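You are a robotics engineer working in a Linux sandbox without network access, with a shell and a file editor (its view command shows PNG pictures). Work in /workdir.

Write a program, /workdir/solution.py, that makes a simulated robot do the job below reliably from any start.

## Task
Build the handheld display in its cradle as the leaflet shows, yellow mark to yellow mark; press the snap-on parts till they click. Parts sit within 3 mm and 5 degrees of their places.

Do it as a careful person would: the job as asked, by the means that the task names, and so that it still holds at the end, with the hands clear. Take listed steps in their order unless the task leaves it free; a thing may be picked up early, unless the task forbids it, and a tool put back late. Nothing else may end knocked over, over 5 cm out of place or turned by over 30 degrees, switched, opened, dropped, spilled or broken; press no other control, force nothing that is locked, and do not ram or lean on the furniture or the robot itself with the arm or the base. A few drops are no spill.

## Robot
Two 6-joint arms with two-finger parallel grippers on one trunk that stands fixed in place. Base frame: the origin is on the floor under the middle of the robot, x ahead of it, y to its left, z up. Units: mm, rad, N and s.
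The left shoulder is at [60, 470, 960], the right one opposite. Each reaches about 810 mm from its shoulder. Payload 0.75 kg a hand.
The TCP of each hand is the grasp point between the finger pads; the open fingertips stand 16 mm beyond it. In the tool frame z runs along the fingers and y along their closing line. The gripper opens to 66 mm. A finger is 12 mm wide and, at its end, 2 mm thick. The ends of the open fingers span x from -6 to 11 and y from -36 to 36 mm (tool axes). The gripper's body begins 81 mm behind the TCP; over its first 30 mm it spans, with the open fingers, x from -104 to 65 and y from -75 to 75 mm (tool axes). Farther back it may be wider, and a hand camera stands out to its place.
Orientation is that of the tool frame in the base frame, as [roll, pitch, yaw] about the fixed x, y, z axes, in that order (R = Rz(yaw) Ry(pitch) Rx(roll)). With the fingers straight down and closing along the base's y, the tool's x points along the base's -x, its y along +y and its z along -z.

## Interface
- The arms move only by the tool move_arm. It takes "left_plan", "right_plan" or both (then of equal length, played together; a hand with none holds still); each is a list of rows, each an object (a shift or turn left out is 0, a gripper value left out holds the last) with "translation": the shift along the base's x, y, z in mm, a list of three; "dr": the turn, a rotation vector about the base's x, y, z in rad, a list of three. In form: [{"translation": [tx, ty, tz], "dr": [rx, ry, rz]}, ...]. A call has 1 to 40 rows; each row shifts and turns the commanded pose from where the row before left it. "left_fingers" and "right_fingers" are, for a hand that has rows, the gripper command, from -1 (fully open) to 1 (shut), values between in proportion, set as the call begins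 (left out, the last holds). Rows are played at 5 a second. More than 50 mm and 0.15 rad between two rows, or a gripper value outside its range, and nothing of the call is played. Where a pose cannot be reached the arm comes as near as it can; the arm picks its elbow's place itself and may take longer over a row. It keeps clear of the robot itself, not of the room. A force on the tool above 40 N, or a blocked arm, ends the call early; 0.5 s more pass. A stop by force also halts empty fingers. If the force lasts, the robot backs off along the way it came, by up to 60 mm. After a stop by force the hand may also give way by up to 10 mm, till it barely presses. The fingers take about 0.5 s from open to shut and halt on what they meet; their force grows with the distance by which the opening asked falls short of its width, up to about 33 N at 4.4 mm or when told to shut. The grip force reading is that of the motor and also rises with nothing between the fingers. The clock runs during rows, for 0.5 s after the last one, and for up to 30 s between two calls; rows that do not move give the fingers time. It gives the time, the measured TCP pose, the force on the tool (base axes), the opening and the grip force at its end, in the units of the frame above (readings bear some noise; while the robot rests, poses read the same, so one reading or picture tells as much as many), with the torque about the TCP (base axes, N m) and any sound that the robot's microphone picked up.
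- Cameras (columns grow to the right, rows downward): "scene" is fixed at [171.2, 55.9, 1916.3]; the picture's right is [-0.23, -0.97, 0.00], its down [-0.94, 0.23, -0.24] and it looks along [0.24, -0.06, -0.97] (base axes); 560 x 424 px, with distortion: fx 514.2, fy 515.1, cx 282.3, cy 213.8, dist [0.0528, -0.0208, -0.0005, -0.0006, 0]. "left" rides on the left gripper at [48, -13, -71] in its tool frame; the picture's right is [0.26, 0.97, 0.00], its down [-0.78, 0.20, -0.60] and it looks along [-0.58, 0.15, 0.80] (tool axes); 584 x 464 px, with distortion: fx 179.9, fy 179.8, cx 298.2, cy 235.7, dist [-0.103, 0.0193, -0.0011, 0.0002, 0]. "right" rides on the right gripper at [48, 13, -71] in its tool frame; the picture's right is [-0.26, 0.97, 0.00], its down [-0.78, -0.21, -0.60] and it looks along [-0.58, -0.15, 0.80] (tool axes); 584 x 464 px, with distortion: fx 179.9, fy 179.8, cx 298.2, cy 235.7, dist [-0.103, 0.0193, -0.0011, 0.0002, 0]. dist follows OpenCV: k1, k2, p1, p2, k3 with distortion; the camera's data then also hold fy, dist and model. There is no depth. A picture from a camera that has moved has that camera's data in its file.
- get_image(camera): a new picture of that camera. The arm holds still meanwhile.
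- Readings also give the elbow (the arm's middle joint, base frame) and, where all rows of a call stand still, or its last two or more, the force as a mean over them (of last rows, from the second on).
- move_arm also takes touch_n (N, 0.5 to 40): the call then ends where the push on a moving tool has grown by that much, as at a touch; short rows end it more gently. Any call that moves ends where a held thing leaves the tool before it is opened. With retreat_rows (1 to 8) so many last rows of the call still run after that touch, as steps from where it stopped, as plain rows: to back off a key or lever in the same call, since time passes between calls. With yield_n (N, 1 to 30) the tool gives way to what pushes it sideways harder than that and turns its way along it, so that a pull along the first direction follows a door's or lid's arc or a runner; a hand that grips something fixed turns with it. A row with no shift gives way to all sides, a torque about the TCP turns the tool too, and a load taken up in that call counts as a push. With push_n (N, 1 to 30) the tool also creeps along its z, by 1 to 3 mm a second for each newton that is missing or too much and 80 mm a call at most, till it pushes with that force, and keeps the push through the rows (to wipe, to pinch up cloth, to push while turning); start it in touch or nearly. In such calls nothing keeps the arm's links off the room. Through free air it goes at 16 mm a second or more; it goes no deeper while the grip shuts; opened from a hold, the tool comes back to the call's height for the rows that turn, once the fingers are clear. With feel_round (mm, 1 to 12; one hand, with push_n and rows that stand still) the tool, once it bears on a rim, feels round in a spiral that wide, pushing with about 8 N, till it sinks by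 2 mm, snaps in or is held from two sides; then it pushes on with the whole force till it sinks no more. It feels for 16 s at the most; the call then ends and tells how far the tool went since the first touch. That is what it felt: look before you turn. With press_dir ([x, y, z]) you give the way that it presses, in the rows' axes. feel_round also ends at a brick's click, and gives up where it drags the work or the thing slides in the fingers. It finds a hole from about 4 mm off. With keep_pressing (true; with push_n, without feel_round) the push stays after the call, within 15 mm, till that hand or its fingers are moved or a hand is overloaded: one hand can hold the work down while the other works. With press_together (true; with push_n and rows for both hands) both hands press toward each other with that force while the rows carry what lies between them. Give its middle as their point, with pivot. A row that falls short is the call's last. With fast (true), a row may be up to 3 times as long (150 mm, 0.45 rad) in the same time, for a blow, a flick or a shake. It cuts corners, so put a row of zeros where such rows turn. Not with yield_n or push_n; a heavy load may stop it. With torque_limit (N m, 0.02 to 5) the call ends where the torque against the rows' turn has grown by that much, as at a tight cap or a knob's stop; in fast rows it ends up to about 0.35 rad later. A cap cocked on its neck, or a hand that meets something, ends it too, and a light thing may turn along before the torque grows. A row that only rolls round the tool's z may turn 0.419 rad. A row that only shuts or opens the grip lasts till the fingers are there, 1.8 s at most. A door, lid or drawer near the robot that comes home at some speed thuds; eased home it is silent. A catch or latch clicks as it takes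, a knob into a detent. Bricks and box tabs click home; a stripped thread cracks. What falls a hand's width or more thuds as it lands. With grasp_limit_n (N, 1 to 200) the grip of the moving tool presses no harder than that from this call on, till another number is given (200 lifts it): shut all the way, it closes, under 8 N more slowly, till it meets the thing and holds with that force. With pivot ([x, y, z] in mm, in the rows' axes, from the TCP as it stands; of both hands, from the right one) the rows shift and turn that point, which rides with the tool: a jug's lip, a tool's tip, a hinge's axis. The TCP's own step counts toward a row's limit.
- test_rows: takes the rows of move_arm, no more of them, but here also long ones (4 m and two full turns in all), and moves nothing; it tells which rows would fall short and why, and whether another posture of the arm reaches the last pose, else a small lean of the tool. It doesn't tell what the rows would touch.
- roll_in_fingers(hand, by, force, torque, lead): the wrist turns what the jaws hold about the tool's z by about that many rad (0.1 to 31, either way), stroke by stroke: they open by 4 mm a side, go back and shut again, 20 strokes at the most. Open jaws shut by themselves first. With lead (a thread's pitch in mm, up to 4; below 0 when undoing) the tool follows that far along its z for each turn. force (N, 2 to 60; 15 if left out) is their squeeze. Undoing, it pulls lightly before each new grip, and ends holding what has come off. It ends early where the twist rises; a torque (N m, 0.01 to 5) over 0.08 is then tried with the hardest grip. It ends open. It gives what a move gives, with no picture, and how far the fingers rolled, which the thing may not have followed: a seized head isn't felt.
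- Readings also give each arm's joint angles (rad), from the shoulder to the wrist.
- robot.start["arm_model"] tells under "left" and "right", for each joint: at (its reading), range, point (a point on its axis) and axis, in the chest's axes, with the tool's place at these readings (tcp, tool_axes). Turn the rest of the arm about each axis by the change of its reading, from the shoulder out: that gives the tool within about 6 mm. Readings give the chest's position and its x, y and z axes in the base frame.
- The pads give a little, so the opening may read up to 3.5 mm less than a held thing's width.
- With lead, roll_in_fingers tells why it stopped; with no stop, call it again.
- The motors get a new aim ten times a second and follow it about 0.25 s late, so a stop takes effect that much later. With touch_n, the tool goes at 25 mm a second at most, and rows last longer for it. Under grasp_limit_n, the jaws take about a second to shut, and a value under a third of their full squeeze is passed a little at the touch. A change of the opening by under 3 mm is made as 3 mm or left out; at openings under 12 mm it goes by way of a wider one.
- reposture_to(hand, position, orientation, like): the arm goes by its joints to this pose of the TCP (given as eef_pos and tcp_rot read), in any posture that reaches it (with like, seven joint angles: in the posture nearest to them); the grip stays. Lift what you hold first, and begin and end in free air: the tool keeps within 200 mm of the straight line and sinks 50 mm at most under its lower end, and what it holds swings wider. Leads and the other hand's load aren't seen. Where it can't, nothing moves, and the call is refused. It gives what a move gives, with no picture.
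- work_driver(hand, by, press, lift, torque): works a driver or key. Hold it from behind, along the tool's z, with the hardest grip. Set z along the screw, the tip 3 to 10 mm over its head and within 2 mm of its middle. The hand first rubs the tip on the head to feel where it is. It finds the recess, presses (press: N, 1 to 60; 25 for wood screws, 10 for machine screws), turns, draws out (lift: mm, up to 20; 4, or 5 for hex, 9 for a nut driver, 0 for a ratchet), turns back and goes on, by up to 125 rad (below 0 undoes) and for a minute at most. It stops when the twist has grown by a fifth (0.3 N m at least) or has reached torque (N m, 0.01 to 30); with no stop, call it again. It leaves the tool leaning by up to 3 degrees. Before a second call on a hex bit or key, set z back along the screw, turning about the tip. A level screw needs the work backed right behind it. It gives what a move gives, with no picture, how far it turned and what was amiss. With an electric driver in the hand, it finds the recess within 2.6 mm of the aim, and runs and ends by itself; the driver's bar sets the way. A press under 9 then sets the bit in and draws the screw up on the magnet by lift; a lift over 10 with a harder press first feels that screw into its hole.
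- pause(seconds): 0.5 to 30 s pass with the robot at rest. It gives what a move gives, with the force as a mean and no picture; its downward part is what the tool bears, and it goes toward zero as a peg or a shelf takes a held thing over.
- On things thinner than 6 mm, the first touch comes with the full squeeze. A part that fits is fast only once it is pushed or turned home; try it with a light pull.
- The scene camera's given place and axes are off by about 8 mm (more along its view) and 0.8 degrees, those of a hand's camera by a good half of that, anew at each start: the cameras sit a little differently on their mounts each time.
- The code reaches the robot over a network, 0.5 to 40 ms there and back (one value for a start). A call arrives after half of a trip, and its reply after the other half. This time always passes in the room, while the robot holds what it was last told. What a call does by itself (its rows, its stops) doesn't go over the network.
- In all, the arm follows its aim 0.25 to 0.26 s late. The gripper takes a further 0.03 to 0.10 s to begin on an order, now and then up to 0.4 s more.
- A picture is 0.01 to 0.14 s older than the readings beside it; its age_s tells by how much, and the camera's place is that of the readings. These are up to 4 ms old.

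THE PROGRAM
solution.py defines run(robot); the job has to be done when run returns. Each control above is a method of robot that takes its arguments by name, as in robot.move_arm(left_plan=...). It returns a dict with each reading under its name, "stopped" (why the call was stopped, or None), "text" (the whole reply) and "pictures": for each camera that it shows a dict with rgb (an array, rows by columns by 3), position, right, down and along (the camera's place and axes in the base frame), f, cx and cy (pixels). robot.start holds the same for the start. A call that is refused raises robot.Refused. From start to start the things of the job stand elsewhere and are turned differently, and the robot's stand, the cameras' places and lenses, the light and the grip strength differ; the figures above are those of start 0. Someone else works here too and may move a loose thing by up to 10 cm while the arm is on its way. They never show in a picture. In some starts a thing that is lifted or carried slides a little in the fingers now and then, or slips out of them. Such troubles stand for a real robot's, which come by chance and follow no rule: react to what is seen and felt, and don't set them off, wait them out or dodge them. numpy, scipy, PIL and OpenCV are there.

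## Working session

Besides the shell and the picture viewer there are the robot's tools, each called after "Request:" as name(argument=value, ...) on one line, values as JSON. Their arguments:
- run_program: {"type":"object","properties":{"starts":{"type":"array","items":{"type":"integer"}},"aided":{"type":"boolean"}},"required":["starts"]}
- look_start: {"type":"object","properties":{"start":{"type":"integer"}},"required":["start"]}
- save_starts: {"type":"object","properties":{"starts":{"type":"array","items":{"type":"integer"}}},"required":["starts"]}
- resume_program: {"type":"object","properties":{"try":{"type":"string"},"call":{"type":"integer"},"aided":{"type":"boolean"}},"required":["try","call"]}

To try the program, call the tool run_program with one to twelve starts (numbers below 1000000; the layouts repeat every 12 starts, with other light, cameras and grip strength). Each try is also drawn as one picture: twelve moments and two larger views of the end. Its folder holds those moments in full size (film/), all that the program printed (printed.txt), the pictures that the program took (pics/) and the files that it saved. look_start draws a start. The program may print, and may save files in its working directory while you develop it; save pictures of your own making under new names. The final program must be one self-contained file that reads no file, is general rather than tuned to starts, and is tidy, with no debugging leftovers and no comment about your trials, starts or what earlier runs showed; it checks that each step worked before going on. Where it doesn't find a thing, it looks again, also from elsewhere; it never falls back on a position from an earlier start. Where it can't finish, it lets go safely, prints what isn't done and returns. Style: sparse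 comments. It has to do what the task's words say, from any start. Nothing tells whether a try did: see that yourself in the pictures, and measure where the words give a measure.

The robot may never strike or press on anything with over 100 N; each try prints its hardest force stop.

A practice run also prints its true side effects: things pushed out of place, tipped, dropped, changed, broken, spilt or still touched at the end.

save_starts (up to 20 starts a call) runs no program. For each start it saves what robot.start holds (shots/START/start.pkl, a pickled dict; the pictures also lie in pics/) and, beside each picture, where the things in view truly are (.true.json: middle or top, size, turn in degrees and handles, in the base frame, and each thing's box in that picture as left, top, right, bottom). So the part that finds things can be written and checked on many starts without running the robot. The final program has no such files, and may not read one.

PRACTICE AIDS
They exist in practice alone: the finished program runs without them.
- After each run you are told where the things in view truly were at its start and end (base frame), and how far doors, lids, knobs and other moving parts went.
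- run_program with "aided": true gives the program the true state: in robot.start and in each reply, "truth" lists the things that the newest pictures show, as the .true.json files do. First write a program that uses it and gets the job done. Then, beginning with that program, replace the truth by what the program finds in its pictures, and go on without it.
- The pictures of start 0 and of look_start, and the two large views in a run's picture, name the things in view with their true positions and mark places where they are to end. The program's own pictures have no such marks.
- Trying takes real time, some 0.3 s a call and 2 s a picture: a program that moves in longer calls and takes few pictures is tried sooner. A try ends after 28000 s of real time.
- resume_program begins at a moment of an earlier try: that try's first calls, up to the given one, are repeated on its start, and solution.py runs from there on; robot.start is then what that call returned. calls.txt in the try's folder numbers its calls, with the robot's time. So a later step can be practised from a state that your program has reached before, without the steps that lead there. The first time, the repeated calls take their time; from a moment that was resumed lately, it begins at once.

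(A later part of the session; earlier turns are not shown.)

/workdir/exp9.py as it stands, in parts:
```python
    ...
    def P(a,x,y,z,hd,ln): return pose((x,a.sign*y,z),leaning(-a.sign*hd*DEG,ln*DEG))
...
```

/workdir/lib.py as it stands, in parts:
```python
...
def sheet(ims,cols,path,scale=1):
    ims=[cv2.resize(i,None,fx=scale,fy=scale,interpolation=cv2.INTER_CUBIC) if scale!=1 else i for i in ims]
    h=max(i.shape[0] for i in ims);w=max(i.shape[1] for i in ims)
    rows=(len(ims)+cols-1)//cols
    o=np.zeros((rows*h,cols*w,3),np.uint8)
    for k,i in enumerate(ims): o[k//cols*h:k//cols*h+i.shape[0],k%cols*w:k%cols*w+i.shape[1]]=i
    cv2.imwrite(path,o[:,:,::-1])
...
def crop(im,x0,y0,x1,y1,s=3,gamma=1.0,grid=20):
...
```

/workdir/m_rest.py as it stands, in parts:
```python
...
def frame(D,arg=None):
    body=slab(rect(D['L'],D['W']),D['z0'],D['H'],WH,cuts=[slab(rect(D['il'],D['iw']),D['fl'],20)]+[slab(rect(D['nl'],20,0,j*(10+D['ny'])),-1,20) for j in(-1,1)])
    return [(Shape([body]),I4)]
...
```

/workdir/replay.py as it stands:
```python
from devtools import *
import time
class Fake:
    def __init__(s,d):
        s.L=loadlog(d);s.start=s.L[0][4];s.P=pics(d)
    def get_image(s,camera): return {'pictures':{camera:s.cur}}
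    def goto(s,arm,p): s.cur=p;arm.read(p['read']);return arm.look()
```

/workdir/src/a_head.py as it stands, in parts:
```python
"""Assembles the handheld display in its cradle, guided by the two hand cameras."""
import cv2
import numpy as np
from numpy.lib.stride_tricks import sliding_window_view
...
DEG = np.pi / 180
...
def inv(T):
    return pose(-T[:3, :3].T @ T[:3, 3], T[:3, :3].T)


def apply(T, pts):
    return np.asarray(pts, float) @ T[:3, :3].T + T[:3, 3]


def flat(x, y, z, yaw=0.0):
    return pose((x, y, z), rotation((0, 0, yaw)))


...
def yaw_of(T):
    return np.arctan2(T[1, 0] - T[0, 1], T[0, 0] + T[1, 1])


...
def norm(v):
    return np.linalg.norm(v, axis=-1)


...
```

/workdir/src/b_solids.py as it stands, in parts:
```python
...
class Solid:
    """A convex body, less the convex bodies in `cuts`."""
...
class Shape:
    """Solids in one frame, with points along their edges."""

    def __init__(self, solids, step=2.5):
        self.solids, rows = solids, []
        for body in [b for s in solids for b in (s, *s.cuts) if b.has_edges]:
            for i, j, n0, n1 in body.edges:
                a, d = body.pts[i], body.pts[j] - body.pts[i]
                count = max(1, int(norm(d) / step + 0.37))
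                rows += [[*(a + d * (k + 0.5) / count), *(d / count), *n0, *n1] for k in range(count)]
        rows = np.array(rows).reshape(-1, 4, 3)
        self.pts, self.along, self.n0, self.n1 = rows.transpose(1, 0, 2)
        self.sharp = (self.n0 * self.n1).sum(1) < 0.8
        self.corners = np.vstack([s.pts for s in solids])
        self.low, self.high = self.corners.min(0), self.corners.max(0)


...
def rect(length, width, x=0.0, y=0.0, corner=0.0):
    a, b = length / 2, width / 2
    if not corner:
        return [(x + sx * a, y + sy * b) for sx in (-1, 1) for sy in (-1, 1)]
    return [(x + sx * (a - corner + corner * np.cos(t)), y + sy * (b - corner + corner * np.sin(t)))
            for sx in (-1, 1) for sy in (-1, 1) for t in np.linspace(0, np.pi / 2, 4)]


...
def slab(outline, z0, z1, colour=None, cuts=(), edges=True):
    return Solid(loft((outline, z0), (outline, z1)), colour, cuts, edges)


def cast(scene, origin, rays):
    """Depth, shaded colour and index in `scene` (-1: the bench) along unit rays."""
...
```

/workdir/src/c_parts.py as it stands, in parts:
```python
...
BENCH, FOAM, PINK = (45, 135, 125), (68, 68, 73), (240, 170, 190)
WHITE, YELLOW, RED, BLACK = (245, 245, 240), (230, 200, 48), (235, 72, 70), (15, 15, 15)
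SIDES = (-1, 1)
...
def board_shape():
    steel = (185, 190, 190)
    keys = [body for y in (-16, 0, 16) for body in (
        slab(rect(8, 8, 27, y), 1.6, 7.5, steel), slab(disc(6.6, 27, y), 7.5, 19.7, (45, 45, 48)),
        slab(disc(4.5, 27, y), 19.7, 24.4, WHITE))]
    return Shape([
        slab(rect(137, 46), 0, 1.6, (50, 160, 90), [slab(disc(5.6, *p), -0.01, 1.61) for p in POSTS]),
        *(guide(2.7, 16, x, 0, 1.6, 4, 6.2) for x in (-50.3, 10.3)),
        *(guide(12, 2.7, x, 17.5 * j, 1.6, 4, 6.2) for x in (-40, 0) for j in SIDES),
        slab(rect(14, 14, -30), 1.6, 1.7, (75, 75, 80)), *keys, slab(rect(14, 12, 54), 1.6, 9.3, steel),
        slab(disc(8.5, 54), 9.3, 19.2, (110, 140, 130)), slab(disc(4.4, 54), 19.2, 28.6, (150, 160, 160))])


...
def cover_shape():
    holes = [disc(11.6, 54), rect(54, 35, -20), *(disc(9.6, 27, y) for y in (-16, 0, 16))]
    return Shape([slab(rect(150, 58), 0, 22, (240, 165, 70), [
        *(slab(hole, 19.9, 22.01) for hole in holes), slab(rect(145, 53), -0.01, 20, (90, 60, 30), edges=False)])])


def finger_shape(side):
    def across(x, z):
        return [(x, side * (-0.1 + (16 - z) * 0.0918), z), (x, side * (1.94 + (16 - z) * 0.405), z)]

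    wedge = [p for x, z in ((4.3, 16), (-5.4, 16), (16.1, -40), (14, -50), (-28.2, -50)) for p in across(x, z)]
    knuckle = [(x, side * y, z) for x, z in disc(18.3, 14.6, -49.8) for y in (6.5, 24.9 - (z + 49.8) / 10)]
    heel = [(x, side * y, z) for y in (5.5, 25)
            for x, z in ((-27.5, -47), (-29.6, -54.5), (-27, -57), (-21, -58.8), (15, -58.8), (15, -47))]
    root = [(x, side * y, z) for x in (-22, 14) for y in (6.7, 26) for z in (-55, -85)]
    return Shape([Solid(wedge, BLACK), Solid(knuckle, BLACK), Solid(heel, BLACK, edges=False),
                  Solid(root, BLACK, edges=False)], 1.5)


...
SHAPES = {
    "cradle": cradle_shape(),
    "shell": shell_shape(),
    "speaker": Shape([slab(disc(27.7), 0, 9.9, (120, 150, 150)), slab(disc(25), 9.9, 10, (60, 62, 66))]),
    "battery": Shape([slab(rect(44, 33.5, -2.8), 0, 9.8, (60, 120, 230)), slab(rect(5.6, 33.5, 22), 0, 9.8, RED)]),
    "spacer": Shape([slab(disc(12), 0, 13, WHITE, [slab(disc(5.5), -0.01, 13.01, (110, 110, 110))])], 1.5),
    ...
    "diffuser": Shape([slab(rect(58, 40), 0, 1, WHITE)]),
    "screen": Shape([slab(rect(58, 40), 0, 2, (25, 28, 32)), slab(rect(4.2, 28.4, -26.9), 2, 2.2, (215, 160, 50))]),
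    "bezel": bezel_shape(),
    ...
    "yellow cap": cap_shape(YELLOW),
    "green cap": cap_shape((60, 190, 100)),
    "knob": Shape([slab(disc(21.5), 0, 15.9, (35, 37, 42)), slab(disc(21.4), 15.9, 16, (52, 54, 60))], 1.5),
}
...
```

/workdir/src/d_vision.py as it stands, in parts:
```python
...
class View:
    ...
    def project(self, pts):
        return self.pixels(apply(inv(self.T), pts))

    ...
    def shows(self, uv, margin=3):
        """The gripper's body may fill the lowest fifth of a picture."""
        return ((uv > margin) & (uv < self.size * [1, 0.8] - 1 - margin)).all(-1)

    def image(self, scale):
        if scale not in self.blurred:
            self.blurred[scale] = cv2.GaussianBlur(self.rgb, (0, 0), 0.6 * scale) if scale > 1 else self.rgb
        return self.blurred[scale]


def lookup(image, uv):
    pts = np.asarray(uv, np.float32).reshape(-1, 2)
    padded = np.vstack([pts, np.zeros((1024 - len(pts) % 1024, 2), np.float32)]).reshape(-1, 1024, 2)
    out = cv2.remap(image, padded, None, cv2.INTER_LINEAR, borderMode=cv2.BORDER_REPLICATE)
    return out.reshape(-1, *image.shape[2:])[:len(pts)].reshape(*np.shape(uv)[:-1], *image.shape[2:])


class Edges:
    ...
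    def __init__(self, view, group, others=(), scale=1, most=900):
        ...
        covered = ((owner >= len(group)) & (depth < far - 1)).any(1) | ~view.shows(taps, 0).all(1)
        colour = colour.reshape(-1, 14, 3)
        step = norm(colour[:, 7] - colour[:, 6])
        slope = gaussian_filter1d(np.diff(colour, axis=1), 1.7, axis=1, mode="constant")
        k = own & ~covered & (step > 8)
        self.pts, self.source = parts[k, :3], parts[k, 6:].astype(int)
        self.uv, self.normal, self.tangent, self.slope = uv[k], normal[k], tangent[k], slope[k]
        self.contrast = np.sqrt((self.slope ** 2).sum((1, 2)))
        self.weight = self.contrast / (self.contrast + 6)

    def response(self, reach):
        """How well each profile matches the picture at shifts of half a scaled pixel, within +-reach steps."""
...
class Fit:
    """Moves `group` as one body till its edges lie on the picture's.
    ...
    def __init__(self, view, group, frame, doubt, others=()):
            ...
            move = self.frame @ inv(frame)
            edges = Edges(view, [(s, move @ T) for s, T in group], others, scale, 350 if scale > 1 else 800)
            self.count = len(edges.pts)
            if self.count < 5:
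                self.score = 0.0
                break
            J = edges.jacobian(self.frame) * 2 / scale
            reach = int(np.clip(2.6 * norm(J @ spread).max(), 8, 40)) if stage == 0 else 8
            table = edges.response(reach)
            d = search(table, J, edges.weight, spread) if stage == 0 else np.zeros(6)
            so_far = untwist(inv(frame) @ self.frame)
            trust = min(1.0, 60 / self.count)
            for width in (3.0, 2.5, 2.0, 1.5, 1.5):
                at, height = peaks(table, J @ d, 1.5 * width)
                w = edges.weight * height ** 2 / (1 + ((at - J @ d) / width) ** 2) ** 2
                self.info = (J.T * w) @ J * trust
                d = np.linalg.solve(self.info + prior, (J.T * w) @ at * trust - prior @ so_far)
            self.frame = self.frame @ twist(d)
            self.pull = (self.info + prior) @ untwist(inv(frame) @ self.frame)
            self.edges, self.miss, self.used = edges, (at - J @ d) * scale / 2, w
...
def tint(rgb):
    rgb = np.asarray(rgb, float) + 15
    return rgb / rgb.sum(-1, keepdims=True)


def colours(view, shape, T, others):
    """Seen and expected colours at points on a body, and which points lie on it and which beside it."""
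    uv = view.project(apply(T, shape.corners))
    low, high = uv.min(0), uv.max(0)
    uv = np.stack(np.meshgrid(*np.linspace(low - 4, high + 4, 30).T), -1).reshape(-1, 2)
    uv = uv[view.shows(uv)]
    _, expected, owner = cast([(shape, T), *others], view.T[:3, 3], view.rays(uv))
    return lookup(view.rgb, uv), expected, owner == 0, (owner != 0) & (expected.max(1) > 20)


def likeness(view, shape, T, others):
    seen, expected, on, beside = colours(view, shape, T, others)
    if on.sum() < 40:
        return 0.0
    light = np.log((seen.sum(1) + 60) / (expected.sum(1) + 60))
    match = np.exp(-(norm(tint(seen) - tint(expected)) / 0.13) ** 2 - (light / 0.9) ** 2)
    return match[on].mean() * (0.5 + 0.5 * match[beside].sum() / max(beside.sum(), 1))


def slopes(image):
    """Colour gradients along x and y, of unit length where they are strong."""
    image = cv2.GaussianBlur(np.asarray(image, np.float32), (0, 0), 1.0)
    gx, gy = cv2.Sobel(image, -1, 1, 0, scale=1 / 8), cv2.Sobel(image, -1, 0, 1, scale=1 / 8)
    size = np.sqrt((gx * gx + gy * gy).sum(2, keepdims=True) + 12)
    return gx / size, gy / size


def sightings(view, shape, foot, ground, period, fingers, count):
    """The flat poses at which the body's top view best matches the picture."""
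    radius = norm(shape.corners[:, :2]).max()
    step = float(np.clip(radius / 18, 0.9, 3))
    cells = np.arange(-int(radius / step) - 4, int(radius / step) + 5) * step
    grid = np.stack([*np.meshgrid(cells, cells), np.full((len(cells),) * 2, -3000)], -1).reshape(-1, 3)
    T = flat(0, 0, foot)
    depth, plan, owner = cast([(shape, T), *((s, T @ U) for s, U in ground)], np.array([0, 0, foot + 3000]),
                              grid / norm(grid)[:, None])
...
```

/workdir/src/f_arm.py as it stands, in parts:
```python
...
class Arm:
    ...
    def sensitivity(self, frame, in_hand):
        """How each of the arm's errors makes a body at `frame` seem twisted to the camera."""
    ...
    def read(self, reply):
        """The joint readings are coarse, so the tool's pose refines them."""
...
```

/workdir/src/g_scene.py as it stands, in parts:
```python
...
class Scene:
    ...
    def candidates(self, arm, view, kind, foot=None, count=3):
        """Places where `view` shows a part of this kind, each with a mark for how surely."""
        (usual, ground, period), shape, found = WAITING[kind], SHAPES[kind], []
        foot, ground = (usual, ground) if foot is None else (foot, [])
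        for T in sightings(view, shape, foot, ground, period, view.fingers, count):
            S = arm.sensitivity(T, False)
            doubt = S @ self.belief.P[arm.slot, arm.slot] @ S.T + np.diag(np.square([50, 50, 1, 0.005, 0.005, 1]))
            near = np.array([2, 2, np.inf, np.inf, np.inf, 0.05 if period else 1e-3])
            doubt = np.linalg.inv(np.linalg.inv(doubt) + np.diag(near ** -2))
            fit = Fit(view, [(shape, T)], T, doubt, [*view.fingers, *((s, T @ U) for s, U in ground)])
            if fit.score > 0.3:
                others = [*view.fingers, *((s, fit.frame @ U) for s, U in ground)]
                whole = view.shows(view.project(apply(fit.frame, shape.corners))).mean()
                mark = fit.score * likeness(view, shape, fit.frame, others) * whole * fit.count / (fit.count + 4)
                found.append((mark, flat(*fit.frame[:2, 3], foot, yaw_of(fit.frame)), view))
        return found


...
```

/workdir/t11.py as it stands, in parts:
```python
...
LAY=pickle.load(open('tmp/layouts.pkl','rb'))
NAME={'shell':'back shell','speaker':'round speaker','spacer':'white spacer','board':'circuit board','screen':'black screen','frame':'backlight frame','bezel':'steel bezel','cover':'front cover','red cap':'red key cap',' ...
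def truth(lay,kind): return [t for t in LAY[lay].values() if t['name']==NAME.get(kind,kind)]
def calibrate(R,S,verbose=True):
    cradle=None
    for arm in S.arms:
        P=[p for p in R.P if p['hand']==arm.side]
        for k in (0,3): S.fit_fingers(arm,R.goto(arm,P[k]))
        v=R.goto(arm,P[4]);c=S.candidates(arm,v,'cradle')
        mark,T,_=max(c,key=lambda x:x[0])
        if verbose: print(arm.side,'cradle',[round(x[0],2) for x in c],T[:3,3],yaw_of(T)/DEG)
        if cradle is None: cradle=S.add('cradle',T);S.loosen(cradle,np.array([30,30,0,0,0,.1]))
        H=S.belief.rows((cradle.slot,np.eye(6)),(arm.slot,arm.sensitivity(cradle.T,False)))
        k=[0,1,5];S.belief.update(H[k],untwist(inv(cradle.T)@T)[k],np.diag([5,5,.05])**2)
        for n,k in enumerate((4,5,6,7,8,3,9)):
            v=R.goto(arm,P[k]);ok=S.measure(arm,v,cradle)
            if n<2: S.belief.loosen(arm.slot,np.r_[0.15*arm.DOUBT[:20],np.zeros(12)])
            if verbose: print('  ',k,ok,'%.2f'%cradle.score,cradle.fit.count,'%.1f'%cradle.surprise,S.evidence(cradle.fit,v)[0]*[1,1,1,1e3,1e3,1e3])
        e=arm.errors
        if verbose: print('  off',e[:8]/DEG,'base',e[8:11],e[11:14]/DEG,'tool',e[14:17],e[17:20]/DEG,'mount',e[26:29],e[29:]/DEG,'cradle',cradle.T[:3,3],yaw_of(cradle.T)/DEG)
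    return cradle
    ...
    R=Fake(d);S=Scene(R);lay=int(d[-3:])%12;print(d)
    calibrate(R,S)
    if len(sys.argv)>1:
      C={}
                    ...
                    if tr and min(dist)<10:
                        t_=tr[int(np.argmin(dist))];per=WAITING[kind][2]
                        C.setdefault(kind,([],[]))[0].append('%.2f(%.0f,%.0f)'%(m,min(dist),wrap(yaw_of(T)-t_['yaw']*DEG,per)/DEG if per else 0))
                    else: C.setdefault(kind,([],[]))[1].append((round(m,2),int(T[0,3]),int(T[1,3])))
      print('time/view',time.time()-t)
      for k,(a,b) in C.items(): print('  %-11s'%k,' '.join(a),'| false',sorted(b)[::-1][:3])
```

```bash
cd /workdir && python3 - <<'EOF'
p='/workdir/src/c_parts.py';s=open(p).read()
s=s.replace('''    return Shape([Solid(wedge, BLACK), Solid(knuckle, BLACK), Solid(heel, BLACK, edges=False),
                  Solid(root, BLACK, edges=False)], 1.5)''','''    return Shape([Solid(np.add(pts, (3.1, 0, 0.5)), BLACK, edges=sharp)
                  for pts, sharp in ((wedge, True), (knuckle, True), (heel, False), (stem, False))], 1.5)''').replace("    root = [(x, side","    stem = [(x, side")
open(p,'w').write(s)
EOF
cat > t12.py <<'EOF'
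from t11 import *
import sys
ims=[]
COL={}
for d in sorted(glob.glob('runs/014*')):
    R=Fake(d);S=Scene(R);lay=int(d[-3:])%12
    cr=calibrate(R,S,False);print(d,cr.T[:3,3],[a.errors[14:17] for a in S.arms])
    for kind,side,ks in(('knob',1,(0,1,2)),('screen',0,(1,2,3))):
        tr=truth(lay,kind)
        if not tr:
            y=truth(lay,'yellow cap')[0];r=truth(lay,'red cap')[0];c=np.array(y['centre'])*3-2*np.array(r['centre'])
        else: c=np.array(tr[0]['centre'])
        arm=S.arms[side]
        for k in ks:
            v=R.goto(arm,[p for p in R.P if p['hand']==arm.side][k]);u=v.project(c).astype(int)
            h=50;im=np.pad(v.rgb.astype(np.uint8),((300,300),(300,300),(0,0)))
            u=np.clip(u,-200,700)
            ims.append(crop(im,u[0]+300-h,u[1]+300-h,u[0]+300+h,u[1]+300+h,3,0.7,0))
sheet(ims,6,'tmp/a.png')
EOF
python3 t12.py
```

```text
runs/014_start108 [500.86 -11.91 739.99] [array([ 0.82, -0.02, -0.45]), array([ 0.7 ,  0.51, -0.32])]
runs/014_start109 [499.9   -5.04 740.  ] [array([ 0.85, -0.03,  0.41]), array([0.72, 0.35, 0.44])]
runs/014_start110 [501.37  -5.3  739.97] [array([ 0.72, -0.25,  0.25]), array([0.67, 0.16, 0.23])]
runs/014_start111 [498.77  -9.86 739.99] [array([0.85, 0.1 , 0.33]), array([-0.06,  0.38,  0.43])]
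```

View /workdir/tmp/a.png

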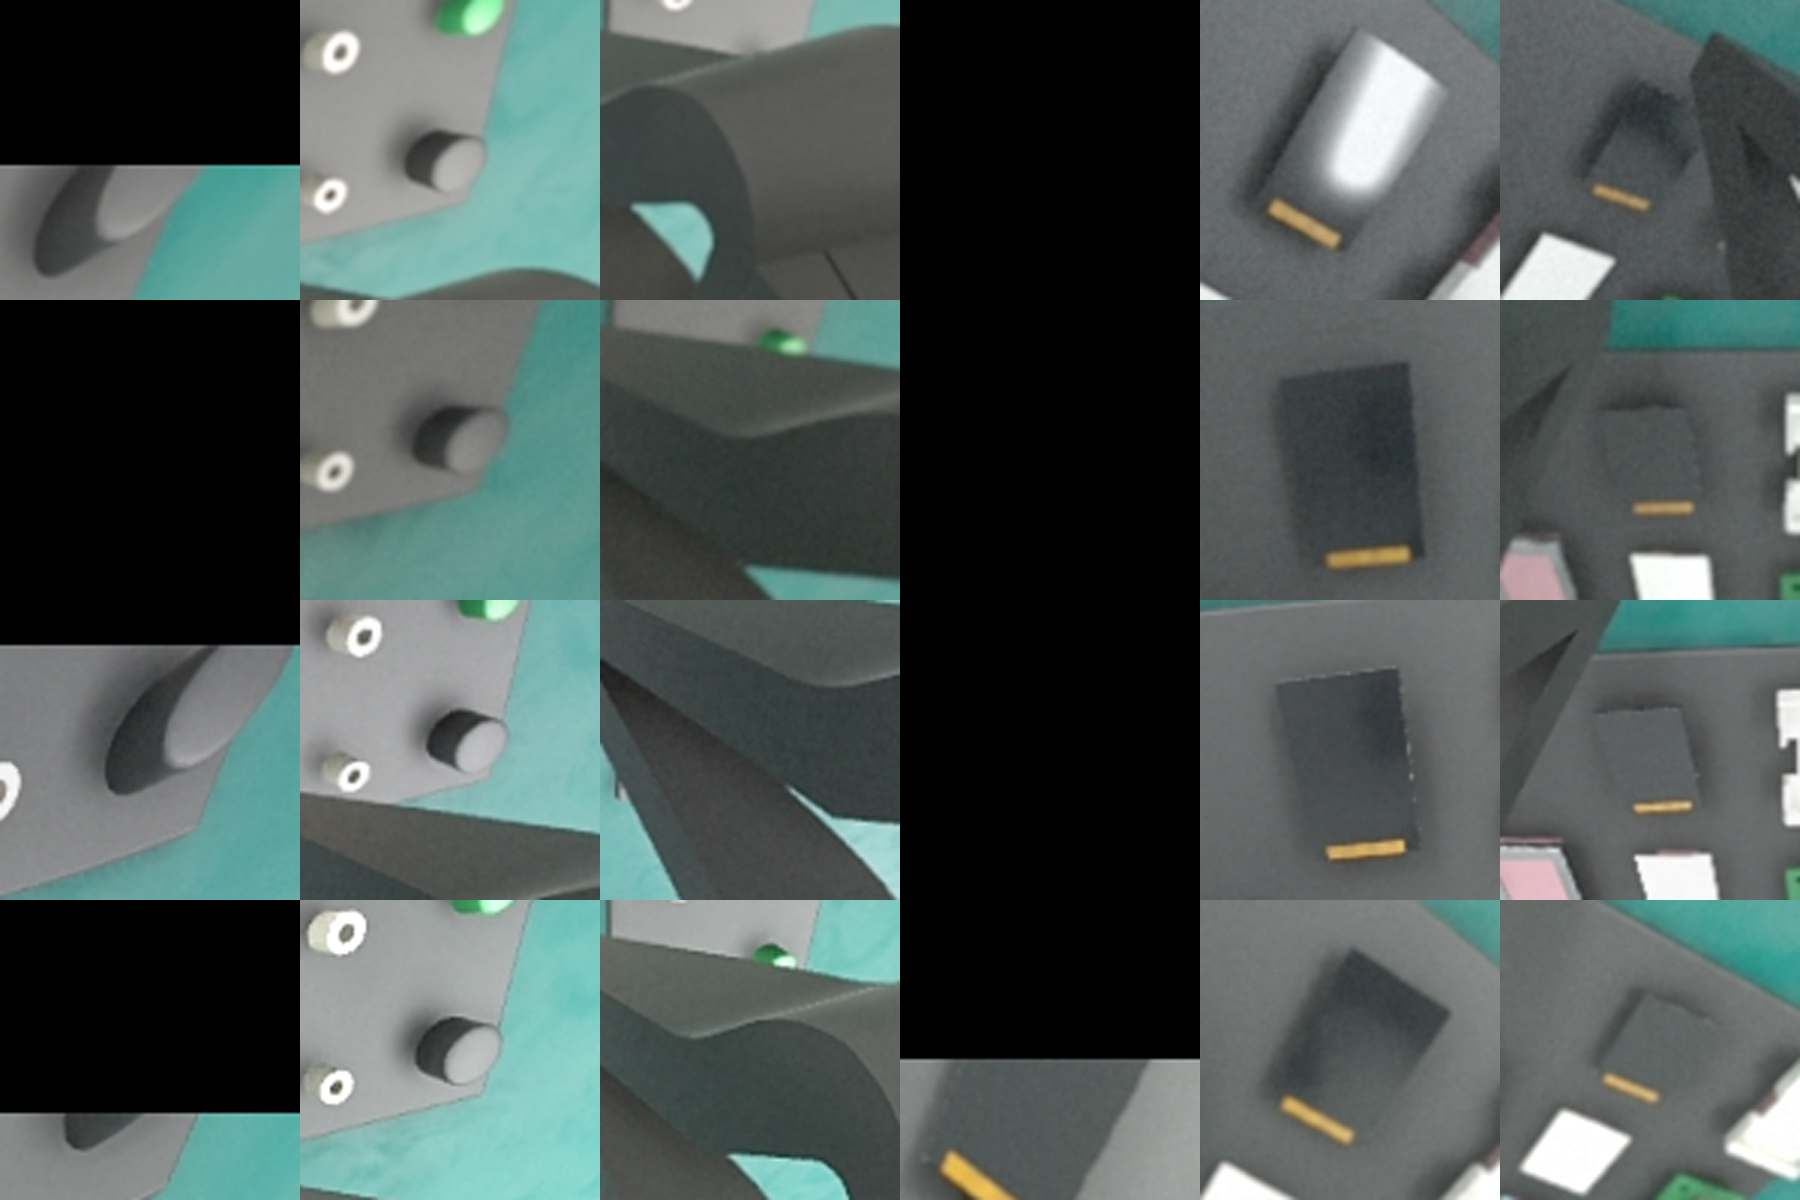

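```bash
cd /workdir && python3 - <<'EOF'
p='/workdir/src/d_vision.py';s=open(p).read()
i=s.index('def sightings')
s=s[:i]+'''def sketch(bodies, eye, centre, cells):
    """The colours that `eye` would see through a level grid round `centre`."""
    rays = np.stack([*np.meshgrid(cells, cells), np.zeros((len(cells),) * 2)], -1).reshape(-1, 3) + centre - eye
    return cast(bodies, eye, rays / norm(rays)[:, None])[1].reshape(len(cells), -1, 3).astype(np.float32)


def sightings(view, shape, foot, ground, period, count):
    """The flat poses at which the body best matches the picture, laid out on the plane of the body's top."""
    radius, eye, top = norm(shape.corners[:, :2]).max(), view.T[:3, 3], foot + shape.face
    step = float(np.clip(radius / 14, 1.3, 4))
    half, reach = int(radius / step) + (4 if period else 9), 1.1 * (eye[2] - top) + radius
    cells, span = np.arange(-half, half + 1) * step, np.arange(-reach - 8 * step, reach + 8 * step, step)
    pts = np.stack([*np.meshgrid(eye[0] + span, eye[1] + span), np.full((len(span),) * 2, top)], -1)
    uv, mask = view.project(pts), np.ones(view.rgb.shape[:2], np.float32)
    for solid, U in ((solid, U) for s, U in view.fingers for solid in s.solids):
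        cv2.fillConvexPoly(mask, cv2.convexHull(view.project(apply(U, solid.pts)).astype(np.int32)), 0)
    clear = (view.shows(uv) * lookup(cv2.erode(mask, np.ones((9, 9))), uv))[..., None]
    seen = [g * clear for g in slopes(lookup(view.image(2 if step > 2 else 1), uv))]
    pts = pts[half:-half, half:-half]
    best, turn = np.zeros(pts.shape[:2], np.float32), np.zeros(pts.shape[:2])

    def match(plan, rows, columns):
        model = slopes(plan)
        window = np.s_[rows[0]:rows[-1] + len(cells), columns[0]:columns[-1] + len(cells)]
        return (sum(cv2.matchTemplate(a[window], b, cv2.TM_CCORR) for a, b in zip(seen, model))
                / (np.square(model).sum() + 10))

    def bodies(x, y):
        return [(shape, flat(x, y, foot)), *((s, flat(x, y, foot) @ U) for s, U in ground)]

    everywhere = np.arange(len(pts))
    if period:
        plan = sketch(bodies(0, 0), np.array([0, 0, top + 3000]), (0, 0, top), cells)
        for yaw in np.arange(0, period, 2 * step / radius):
            M = cv2.getRotationMatrix2D((half, half), -yaw / DEG, 1)
            score = match(cv2.warpAffine(plan, M, plan.shape[:2], borderMode=cv2.BORDER_REPLICATE), *[everywhere] * 2)
            best, turn = np.maximum(best, score), np.where(score > best, yaw, turn)
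    else:
        for rows, columns in product(np.array_split(everywhere, 6), repeat=2):
            centre = pts[rows[len(rows) // 2], columns[len(columns) // 2]]
            best[np.ix_(rows, columns)] = match(sketch(bodies(*centre[:2]), eye, centre, cells), rows, columns)
    found = []
    for _ in range(count):
        row, column = np.unravel_index(best.argmax(), best.shape)
        if best[row, column] > 0.15:
            found.append(flat(*pts[row, column, :2], foot, turn[row, column]))
        cv2.circle(best, (int(column), int(row)), int(0.6 * radius / step) + 3, 0, -1)
    return found


'''
s=s.replace('''            table = edges.response(reach)
''','''            table = edges.response(reach)
            if group[0][0].glossy:
                table = np.maximum(table, -0.75 * table)
''')
s=s.replace('''    light = np.log((seen.sum(1) + 60) / (expected.sum(1) + 60))
    match = np.exp(-(norm(tint(seen) - tint(expected)) / 0.13) ** 2 - (light / 0.9) ** 2)
''','''    light = np.log((seen.sum(1) + 60) / (expected.sum(1) + 60))
    seen, expected = tint(seen), tint(expected)
    strength = np.clip((seen * expected).sum(1) / (norm(expected) ** 2 + 1e-6), 0.55, 1.4)
    match = np.exp(-(norm(seen - strength[:, None] * expected) / 0.07) ** 2 - (light / 0.9) ** 2)
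''').replace("    return rgb / rgb.sum(-1, keepdims=True)","    return rgb / rgb.sum(-1, keepdims=True) - 1 / 3")
open(p,'w').write(s)
p='/workdir/src/a_head.py';s=open(p).read()
s=s.replace('import cv2\n','from itertools import product\n\nimport cv2\n')
open(p,'w').write(s)
p='/workdir/src/b_solids.py';s=open(p).read()
s=s.replace('''    """Solids in one frame, with points along their edges."""

    def __init__(self, solids, step=2.5):
        self.solids, rows = solids, []''','''    """Solids in one frame, with points along their edges. The first solid is the main one."""

    def __init__(self, solids, step=2.5, glossy=False):
        self.solids, self.face, self.glossy, rows = solids, solids[0].pts[:, 2].max(), glossy, []''')
open(p,'w').write(s)
p='/workdir/src/c_parts.py';s=open(p).read()
s=s.replace('''"screen": Shape([slab(rect(58, 40), 0, 2, (25, 28, 32)), slab(rect(4.2, 28.4, -26.9), 2, 2.2, (215, 160, 50))]),''','''"screen": Shape([slab(rect(58, 40), 0, 2, (38, 42, 46)), slab(rect(4.2, 28.4, -26.9), 2, 2.2, (215, 160, 50))],
                    glossy=True),''')
s=s.replace("(52, 54, 60))], 1.5)","(70, 70, 75))], 1.5)")
open(p,'w').write(s)
p='/workdir/src/g_scene.py';s=open(p).read()
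s=s.replace("period, view.fingers, count)","period, count)")
open(p,'w').write(s)
p='/workdir/t11.py';s=open(p).read()
s=s.replace("def truth(lay,kind): return [t for t in LAY[lay].values() if t['name']==NAME.get(kind,kind)]","""def truth(lay,kind):
    o=[t for t in LAY[lay].values() if t['name']==NAME.get(kind,kind)]
    if not o and kind in('green cap','knob'):
        y=np.array(truth(lay,'yellow cap')[0]['centre']);r=np.array(truth(lay,'red cap')[0]['centre'])
        o=[{'centre':y+(y-r)*(1 if kind=='green cap' else 2),'yaw':0}]
    return o""").replace("    calibrate(R,S)\n","    calibrate(R,S,len(sys.argv)==1)\n").replace("(round(m,2),int","(round(float(m),2),int")
s=s.replace("t_=tr[int","""if m>.1:
                            se,ex,on,_=colours(v,SHAPES[kind],T,v.fingers);COL.setdefault(kind,[]).append(np.median(se[on],0)/np.median(ex[on],0))
                        t_=tr[int""").replace("def calibrate","COL={}\ndef calibrate")
s+="  for k,c in COL.items(): print(k,np.mean(c,0),np.std(c,0))\n"
open(p,'w').write(s)
EOF
python3 t11.py d
```

```text
runs/014_start108
time/view 5.784345626831055
  battery     0.51(2,-0) 0.16(2,-0) 0.41(0,-1) | false [(0.01, 367, -110), (0.0, 367, -107), (0.0, 346, 391)]
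  light guide 0.62(2,-1) 0.81(3,-1) 0.72(5,-1) | false [(0.77, 415, 274), (0.71, 418, 271), (0.42, 310, 206)]
  diffuser    0.87(2,-1) 0.82(5,-1) | false [(0.49, 308, 206), (0.46, 451, -665), (0.35, 436, 363)]
  bezel       0.42(2,-1) 0.70(3,-1) 0.75(4,-1) | false [(0.39, 302, 200), (0.37, 410, 268), (0.34, 415, 278)]
  green cap   0.48(5,0) | false [(0.11, 353, 291), (0.11, 351, 274), (0.1, 357, 321)]
  knob        0.47(4,0) | false [(0.23, 445, -407), (0.19, 486, 285), (0.17, 505, 226)]
  frame       0.55(4,-1) | false [(0.26, 419, 268), (0.25, 499, 252), (0.24, 499, 243)]
  screen       | false [(0.42, 406, 182), (0.29, 455, 268), (0.27, 456, 276)]
  spacer      0.72(5,0) 0.20(5,0) 0.69(4,0) 0.62(3,0) 0.57(3,0) 0.62(3,0) 0.56(3,0) | false [(0.2, 460, 79), (0.17, 389, 188), (0.14, 492, 287)]
  yellow cap  0.51(5,0) 0.33(4,0) | false [(0.15, 457, -191), (0.14, 457, -194), (0.14, 456, -198)]
  red cap     0.45(4,0) | false [(0.07, 387, -371), (0.02, 388, -365), (0.01, 682, -296)]
  speaker     0.58(3,0) 0.53(4,0) 0.31(2,0) | false [(0.19, 365, -56), (0.17, 315, -178)]
  cover       0.00(4,-1) 0.37(3,-1) 0.43(2,-1) | false []
  shell       0.22(10,180) 0.52(2,0) | false []
runs/014_start109
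time/view 5.753018140792847
  light guide 0.71(6,-0) 0.80(5,-0) 0.61(2,-0) | false [(0.72, 493, 314), (0.7, 493, 316), (0.42, 439, 203)]
  diffuser    0.86(6,0) 0.86(3,0) | false [(0.52, 439, 203), (0.39, 471, 403), (0.36, 451, -651)]
  screen      0.64(7,0) | false [(0.27, 532, 328), (0.2, 452, 315), (0.19, 431, 397)]
  bezel       0.74(6,0) | false [(0.42, 435, -649), (0.41, 433, 205), (0.38, 431, 204)]
  knob        0.60(6,0) | false [(0.24, 512, -385), (0.19, 621, -213), (0.18, 551, 360)]
  board       0.36(5,0) 0.40(4,-0) | false []
  frame       0.51(6,-0) 0.64(4,0) | false [(0.19, 571, 335), (0.14, 438, -637), (0.09, 468, 395)]
  spacer      0.65(5,0) 0.56(5,0) 0.53(5,0) 0.58(5,0) 0.54(6,0) | false [(0.25, 421, 176), (0.2, 474, 332), (0.14, 397, 290)]
  red cap     0.55(4,0) | false [(0.07, 474, -375), (0.04, 474, -371), (0.03, 452, -369)]
  green cap   0.59(5,0) | false [(0.2, 398, 288), (0.17, 430, 299), (0.17, 420, 333)]
  yellow cap  0.49(5,0) | false [(0.09, 503, -193), (0.08, 505, -176), (0.08, 504, -182)]
  speaker     0.59(6,0) 0.59(4,0) 0.49(4,0) | false [(0.19, 331, -130), (0.17, 433, 167), (0.16, 452, 171)]
  battery     0.41(5,0) 0.58(5,0) 0.46(6,1) | false [(0.01, 366, -164)]
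  shell       0.39(4,-180) 0.44(4,-180) | false []
  cover       0.46(4,0) 0.46(6,0) | false []
runs/014_start110
time/view 5.658035755157471
  light guide 0.85(5,-0) 0.82(4,0) 0.69(1,0) | false [(0.73, 492, 325), (0.7, 492, 327), (0.38, 444, 207)]
  diffuser    0.85(5,-0) 0.88(3,-0) | false [(0.67, 466, 413), (0.61, 466, 415), (0.56, 466, 411)]
  screen      0.70(6,0) | false [(0.2, 531, 341), (0.18, 451, 324), (0.17, 425, 410)]
  bezel       0.74(6,-0) | false [(0.52, 437, 214), (0.44, 436, 212), (0.36, 495, 332)]
  board       0.39(5,-0) 0.47(4,-0) | false []
  frame       0.58(5,-0) 0.66(4,-0) | false [(0.21, 569, 349), (0.17, 522, -646), (0.16, 407, -236)]
  spacer      0.76(5,0) 0.73(5,0) 0.65(5,0) 0.58(6,0) | false [(0.23, 630, -408), (0.2, 427, 183), (0.19, 458, 85)]
  red cap     0.29(6,0) | false [(0.05, 466, -448), (0.04, 446, -441), (0.02, 521, -287)]
  green cap   0.39(7,0) | false [(0.19, 418, 341), (0.18, 397, 296), (0.16, 429, 307)]
  knob        0.50(5,0) 0.50(6,0) | false [(0.21, 553, -331), (0.15, 423, -253), (0.14, 459, 188)]
  speaker     0.60(6,0) | false [(0.17, 454, 178), (0.17, 434, -315), (0.17, 366, -206)]
  yellow cap  0.48(5,0) 0.46(7,0) | false [(0.12, 538, -191), (0.12, 490, -202), (0.12, 488, -196)]
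  battery     0.55(6,1) 0.50(5,1) 0.42(7,1) | false [(0.02, 402, -232), (0.02, 398, -235)]
  shell       0.55(4,1) 0.41(5,-179) | false []
  cover       0.48(5,1) 0.40(6,1) | false []
runs/014_start111
time/view 5.35172176361084
  speaker     0.56(1,0) 0.48(1,0) | false [(0.18, 359, 244), (0.16, 339, -289), (0.15, 338, -299)]
  light guide 0.81(2,1) 0.69(6,0) | false [(0.7, 500, 332), (0.7, 500, 329), (0.36, 382, 269)]
  diffuser    0.87(2,1) 0.88(2,0) | false [(0.8, 532, 418), (0.46, 382, 270), (0.44, 456, -661)]
  bezel       0.60(3,1) 0.78(3,1) | false [(0.48, 385, 276), (0.4, 386, 275), (0.33, 498, 336)]
  spacer      0.59(1,0) 0.60(1,0) 0.61(2,0) 0.55(1,0) 0.64(1,0) 0.58(1,0) | false [(0.18, 371, -288), (0.17, 375, 304), (0.15, 456, 81)]
  red cap     0.39(1,0) | false [(0.03, 378, -392), (0.01, 561, 286), (0.01, 510, -151)]
  yellow cap  0.26(2,0) 0.27(1,0) | false [(0.13, 547, -211), (0.13, 504, -185), (0.12, 502, -193)]
  knob        0.46(2,0) | false [(0.16, 609, -239), (0.16, 396, 250), (0.12, 611, -343)]
  board       0.48(1,1) 0.39(2,1) | false []
  frame       0.49(1,1) 0.55(1,0) 0.50(4,0) | false [(0.16, 574, 303), (0.14, 443, -647), (0.12, 528, 408)]
  screen      0.61(2,1) 0.43(6,3) | false [(0.2, 539, 317), (0.17, 465, 351), (0.09, 526, -210)]
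  green cap   0.44(1,0) | false [(0.21, 440, 355), (0.18, 452, 392), (0.17, 439, 354)]
  battery     0.11(0,1) 0.07(1,1) 0.31(1,1) | false [(0.01, 374, -216)]
  shell       0.45(1,1) 0.39(1,-179) | false []
  cover       0.27(1,0) 0.42(1,0) | false []
light guide [1.   1.   0.95] [0.12 0.07 0.06]
diffuser [1.   1.01 1.02] [0.04 0.03 0.03]
bezel [1.01 0.94 0.92] [0.13 0.12 0.11]
frame [0.99 1.   1.01] [0.05 0.04 0.05]
battery [2.15 1.46 1.02] [0.65 0.3  0.1 ]
speaker [1.48 1.49 1.38] [0.28 0.28 0.27]
spacer [1.2  1.19 1.13] [0.14 0.15 0.14]
yellow cap [1.23 1.28 2.62] [0.28 0.27 0.7 ]
green cap [1.74 0.96 1.27] [0.47 0.15 0.3 ]
knob [1.28 1.36 1.26] [0.23 0.21 0.19]
shell [1.15 1.12 1.04] [0.2  0.19 0.18]
cover [1.04 1.26 1.82] [0.04 0.15 0.36]
red cap [0.9  1.61 1.52] [0.21 0.49 0.52]
board [1.28 0.79 0.92] [0.23 0.08 0.1 ]
screen [1.17 1.17 1.07] [0.3  0.29 0.24]
```

```bash
cd /workdir && python3 - <<'EOF'
p='/workdir/src/d_vision.py';s=open(p).read()
s=s.replace("self.contrast / (self.contrast + 6)","self.contrast / (self.contrast + 25)")
s=s.replace('''    return match[on].mean() * (0.5''','''    _, hue, share = np.unique(np.rint(expected[on] * 7) @ (1, 10, 100), return_inverse=True, return_counts=True)
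    return np.average(match[on], weights=share[hue] ** -0.6) * (0.5''')
s=s.replace("np.linspace(low - 4, high + 4, 30)","np.linspace(low - 4, high + 4, 40)").replace("if on.sum() < 40:","if on.sum() < 60:")
s=s.replace("found.append(flat(*pts[row, column, :2], foot, turn[row, column]))","found.append(flat(*pts[row, column, :2], foot, turn[row, column]));TS[found[-1].tobytes()]=best[row,column]")
s=s.replace("def sightings","TS={}\ndef sightings")
open(p,'w').write(s)
p='/workdir/src/c_parts.py';s=open(p).read()
s=s.replace("(230, 200, 48), (235, 72, 70)","(238, 212, 70), (228, 85, 82)").replace("(60, 120, 230)","(90, 145, 230)").replace("(240, 165, 70)","(242, 180, 90)").replace("(60, 190, 100)","(80, 185, 110)").replace("(50, 160, 90)","(58, 140, 85)").replace("(120, 150, 150)","(160, 180, 180)").replace("(60, 62, 66))","(72, 75, 78))")
open(p,'w').write(s)
p='/workdir/src/g_scene.py';s=open(p).read()
i=s.index("        for T in sightings");j=s.index("        return found")
s=s[:i]+'''        for first in sightings(view, shape, foot, ground, period, count):
            S = arm.sensitivity(first, False)
            doubt = S @ self.belief.P[arm.slot, arm.slot] @ S.T + np.diag(np.square([50, 50, 1, 0.005, 0.005, 1]))
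            near = np.array([3, 3, np.inf, np.inf, np.inf, 0.06 if period else 1e-3])
            doubt = np.linalg.inv(np.linalg.inv(doubt) + np.diag(near ** -2))
            for T in (first, first @ flat(0, 0, 0, np.pi))[:2 if period > np.pi else 1]:
                fit = Fit(view, [(shape, T)], T, doubt, [*view.fingers, *((s, T @ U) for s, U in ground)])
                if fit.score > 0.3:
                    others = [*view.fingers, *((s, fit.frame @ U) for s, U in ground)]
                    whole = view.shows(view.project(apply(fit.frame, shape.corners))).mean()
                    mark = fit.score * likeness(view, shape, fit.frame, others) * whole * fit.count / (fit.count + 4)
                    found.append((mark, flat(*fit.frame[:2, 3], foot, yaw_of(fit.frame)), view));TS[found[-1][1].tobytes()]=TS[first.tobytes()]
'''+s[j:]
open(p,'w').write(s)
p='/workdir/t11.py';s=open(p).read()
s=s.replace("'%.2f(%.0f,%.0f)'%(m,","'%.2f/%.2f(%.0f,%.0f)'%(m,TS[T.tobytes()],").replace("(round(float(m),2),int","(round(float(m),2),round(float(TS[T.tobytes()]),2),int").replace("[::-1][:3]","[::-1][:2]")
open(p,'w').write(s)
EOF
python3 t11.py d | head -66
```

```text
runs/014_start108
time/view 5.866948843002319
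  battery     0.68/0.90(2,-1) 0.17/0.90(1,179) 0.38/0.87(2,-0) 0.11/0.87(2,180) 0.43/0.62(1,-0) 0.21/0.62(0,180) | false [(0.06, 0.49, 436, 359), (0.05, 0.64, 367, -110)]
  light guide 0.62/0.71(2,-1) 0.81/0.95(3,-1) 0.72/1.00(5,-0) | false [(0.78, 0.89, 415, 274), (0.71, 1.01, 417, 271)]
  diffuser    0.87/0.90(2,-1) 0.82/1.01(5,-1) | false [(0.49, 0.91, 308, 206), (0.46, 0.64, 451, -664)]
  bezel       0.38/0.56(2,-1) 0.70/0.89(3,-1) 0.75/0.95(4,-1) | false [(0.45, 0.84, 309, 198), (0.38, 0.65, 409, 268)]
  spacer      0.71/0.90(5,0) 0.19/0.36(5,0) 0.69/0.86(4,0) 0.62/0.82(3,0) 0.57/0.59(3,0) 0.62/0.82(3,0) 0.56/0.60(3,0) | false [(0.2, 0.42, 460, 79), (0.14, 0.43, 492, 286)]
  green cap   0.53/0.74(4,0) | false [(0.16, 0.49, 351, 291), (0.16, 0.39, 360, 402)]
  knob        0.47/0.78(4,0) | false [(0.25, 0.56, 445, -407), (0.22, 0.48, 445, -404)]
  board       0.39/0.27(1,-1) | false []
  frame       0.56/0.90(4,-1) | false [(0.27, 0.77, 418, 268), (0.25, 0.89, 499, 243)]
  screen       | false [(0.4, 0.59, 406, 182), (0.18, 0.53, 456, 276)]
  yellow cap  0.56/0.83(5,0) 0.37/0.68(4,0) | false [(0.19, 0.58, 457, -194), (0.18, 0.61, 457, -190)]
  red cap     0.49/0.79(4,0) | false [(0.08, 0.55, 361, -128), (0.04, 0.51, 388, -364)]
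  speaker     0.72/0.78(3,0) 0.68/0.81(4,0) 0.46/0.76(3,0) | false [(0.18, 0.32, 358, -63), (0.1, 0.3, 353, -139)]
  cover       0.00/0.38(4,-1) 0.00/0.38(4,179) 0.46/0.78(3,-1) 0.21/0.78(3,179) 0.50/0.79(1,-1) 0.26/0.79(1,179) | false []
  shell       0.24/0.41(2,180) 0.38/0.41(1,-0) 0.47/0.38(2,0) 0.30/0.38(2,-180) | false []
runs/014_start109
time/view 5.824292421340942
  battery     0.44/0.61(5,0) 0.09/0.61(5,-180) 0.67/0.93(5,0) 0.14/0.93(5,-180) 0.49/0.95(6,1) 0.14/0.95(6,-179) | false [(0.04, 0.62, 372, -163), (0.04, 0.57, 467, 406)]
  light guide 0.71/0.76(6,-0) 0.79/0.95(5,-0) 0.61/1.01(1,-0) | false [(0.72, 0.99, 494, 314), (0.69, 0.93, 493, 316)]
  diffuser    0.85/0.93(6,-0) 0.85/1.00(3,0) | false [(0.46, 0.95, 440, 199), (0.39, 0.95, 471, 403)]
  screen      0.67/0.93(6,0) 0.26/0.93(2,180) | false [(0.15, 0.47, 428, 411), (0.14, 0.48, 451, 317)]
  bezel       0.74/0.84(6,0) | false [(0.43, 0.86, 434, 205), (0.39, 0.56, 435, -649)]
  green cap   0.60/0.80(5,0) | false [(0.17, 0.5, 429, 299), (0.17, 0.47, 406, 388)]
  board       0.42/0.31(5,0) 0.40/0.29(4,-0) | false [(0.11, 0.3, 417, 291)]
  frame       0.51/0.91(6,-0) 0.64/0.96(4,-0) | false [(0.19, 0.78, 571, 335), (0.09, 0.67, 468, 395)]
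  spacer      0.65/0.86(5,0) 0.56/0.75(5,0) 0.53/0.62(5,0) 0.59/0.84(5,0) 0.54/0.67(6,0) | false [(0.27, 0.44, 421, 176), (0.2, 0.45, 474, 332)]
  red cap     0.55/0.87(4,0) | false [(0.09, 0.55, 474, -374), (0.03, 0.58, 509, -132)]
  knob        0.60/0.78(5,0) | false [(0.25, 0.42, 512, -385), (0.18, 0.5, 551, 360)]
  speaker     0.56/0.74(6,0) 0.68/0.85(4,0) 0.55/0.75(4,0) | false [(0.21, 0.3, 333, -133), (0.16, 0.37, 396, -243)]
  yellow cap  0.51/0.84(5,0) | false [(0.09, 0.62, 504, -182), (0.09, 0.6, 504, -178)]
  shell       0.32/0.48(4,-180) 0.52/0.48(4,0) | false []
  cover       0.49/0.77(4,0) 0.26/0.77(4,-180) 0.50/0.69(6,0) 0.25/0.69(6,-180) | false [(0.16, 0.37, 515, -282)]
runs/014_start110
time/view 5.8496527671813965
  battery     0.64/0.89(5,1) 0.27/0.89(10,-179) 0.52/0.94(6,1) 0.15/0.94(6,-179) 0.39/0.72(7,1) 0.16/0.72(7,-179) | false [(0.08, 0.75, 403, -231), (0.07, 0.69, 404, -233)]
  light guide 0.85/0.90(5,-0) 0.82/0.95(4,0) 0.70/0.99(1,0) | false [(0.73, 1.0, 492, 325), (0.69, 0.93, 492, 327)]
  diffuser    0.84/0.95(5,-0) 0.88/1.01(3,-0) | false [(0.67, 0.94, 466, 413), (0.61, 0.88, 466, 415)]
  screen      0.70/0.89(6,0) 0.28/0.89(6,180) | false [(0.19, 0.55, 530, 341), (0.16, 0.47, 423, 419)]
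  bezel       0.74/0.86(6,-0) | false [(0.47, 0.85, 437, 214), (0.45, 0.79, 436, 212)]
  board       0.44/0.29(5,-0) 0.46/0.28(4,-0) 0.17/0.28(4,180) | false [(0.13, 0.36, 417, 297)]
  frame       0.58/0.91(5,-0) 0.67/0.97(4,-0) | false [(0.22, 0.78, 569, 349), (0.17, 0.5, 476, 56)]
  spacer      0.77/0.82(5,0) 0.73/0.81(5,0) 0.65/0.79(5,0) 0.59/0.73(6,0) | false [(0.22, 0.35, 630, -408), (0.19, 0.43, 473, 341)]
  red cap     0.33/0.68(6,0) | false [(0.04, 0.44, 466, -448), (0.03, 0.54, 537, -189)]
  green cap   0.44/0.63(7,0) | false [(0.22, 0.46, 418, 340), (0.21, 0.51, 397, 296)]
  knob        0.50/0.61(5,0) 0.51/0.72(6,0) | false [(0.22, 0.65, 553, -332), (0.14, 0.55, 423, -253)]
  speaker     0.72/0.73(6,0) | false [(0.18, 0.39, 434, -315), (0.16, 0.35, 404, -321)]
  yellow cap  0.54/0.77(5,0) | false [(0.17, 0.59, 490, -202), (0.16, 0.6, 533, -180)]
  shell       0.23/0.44(5,-179) 0.54/0.56(4,1) 0.35/0.56(4,-179) 0.50/0.51(5,1) 0.35/0.51(5,-179) | false []
  cover       0.00/0.23(5,1) 0.00/0.23(5,-179) 0.59/0.71(5,1) 0.25/0.71(5,-179) 0.53/0.76(6,0) 0.26/0.76(6,-179) | false [(0.2, 0.32, 548, -289)]
runs/014_start111
time/view 6.377042770385742
  battery     0.29/0.76(1,1) 0.07/0.76(1,-180) 0.17/0.69(1,1) 0.05/0.69(1,-179) 0.38/0.84(1,1) 0.14/0.84(1,-180) | false [(0.06, 0.63, 382, -218), (0.03, 0.57, 536, 419)]
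  board       0.32/0.25(1,0) 0.48/0.33(1,1) 0.17/0.33(1,-180) 0.39/0.33(2,1) 0.15/0.33(2,-179) | false []
  light guide 0.81/0.90(2,1) 0.69/1.01(6,0) | false [(0.7, 1.0, 500, 329), (0.7, 0.93, 500, 332)]
  diffuser    0.87/0.94(2,1) 0.88/1.00(2,1) | false [(0.8, 0.9, 532, 418), (0.46, 0.87, 381, 270)]
  bezel       0.59/0.76(3,1) 0.78/0.51(3,1) | false [(0.41, 0.86, 385, 275), (0.4, 0.62, 386, 275)]
  spacer      0.58/0.66(1,0) 0.61/0.80(1,0) 0.62/0.80(2,0) 0.55/0.53(1,0) 0.64/0.80(1,0) 0.58/0.65(1,0) | false [(0.19, 0.54, 366, -267), (0.18, 0.48, 371, -287)]
  red cap     0.43/0.74(1,0) | false [(0.04, 0.5, 379, -392), (0.03, 0.44, 468, 275)]
  yellow cap  0.31/0.62(1,0) | false [(0.15, 0.55, 547, -210), (0.15, 0.55, 504, -185)]
  green cap   0.48/0.70(1,0) | false [(0.23, 0.54, 439, 355), (0.19, 0.68, 439, 354)]
  knob        0.46/0.85(1,0) | false [(0.17, 0.55, 488, -439), (0.16, 0.49, 395, 250)]
  frame       0.49/0.77(1,1) 0.56/0.71(0,1) 0.51/0.97(3,1) | false [(0.17, 0.68, 574, 303), (0.15, 0.55, 443, -646)]
  screen      0.07/0.48(10,177) 0.13/0.48(6,0) 0.64/0.89(2,1) 0.23/0.89(5,-179) 0.44/0.55(5,3) 0.18/0.55(7,-176) | false [(0.16, 0.58, 538, 317), (0.13, 0.57, 526, -209)]
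  speaker     0.72/0.74(1,0) 0.57/0.72(1,0) | false [(0.18, 0.28, 358, 246), (0.16, 0.29, 338, -289)]
```

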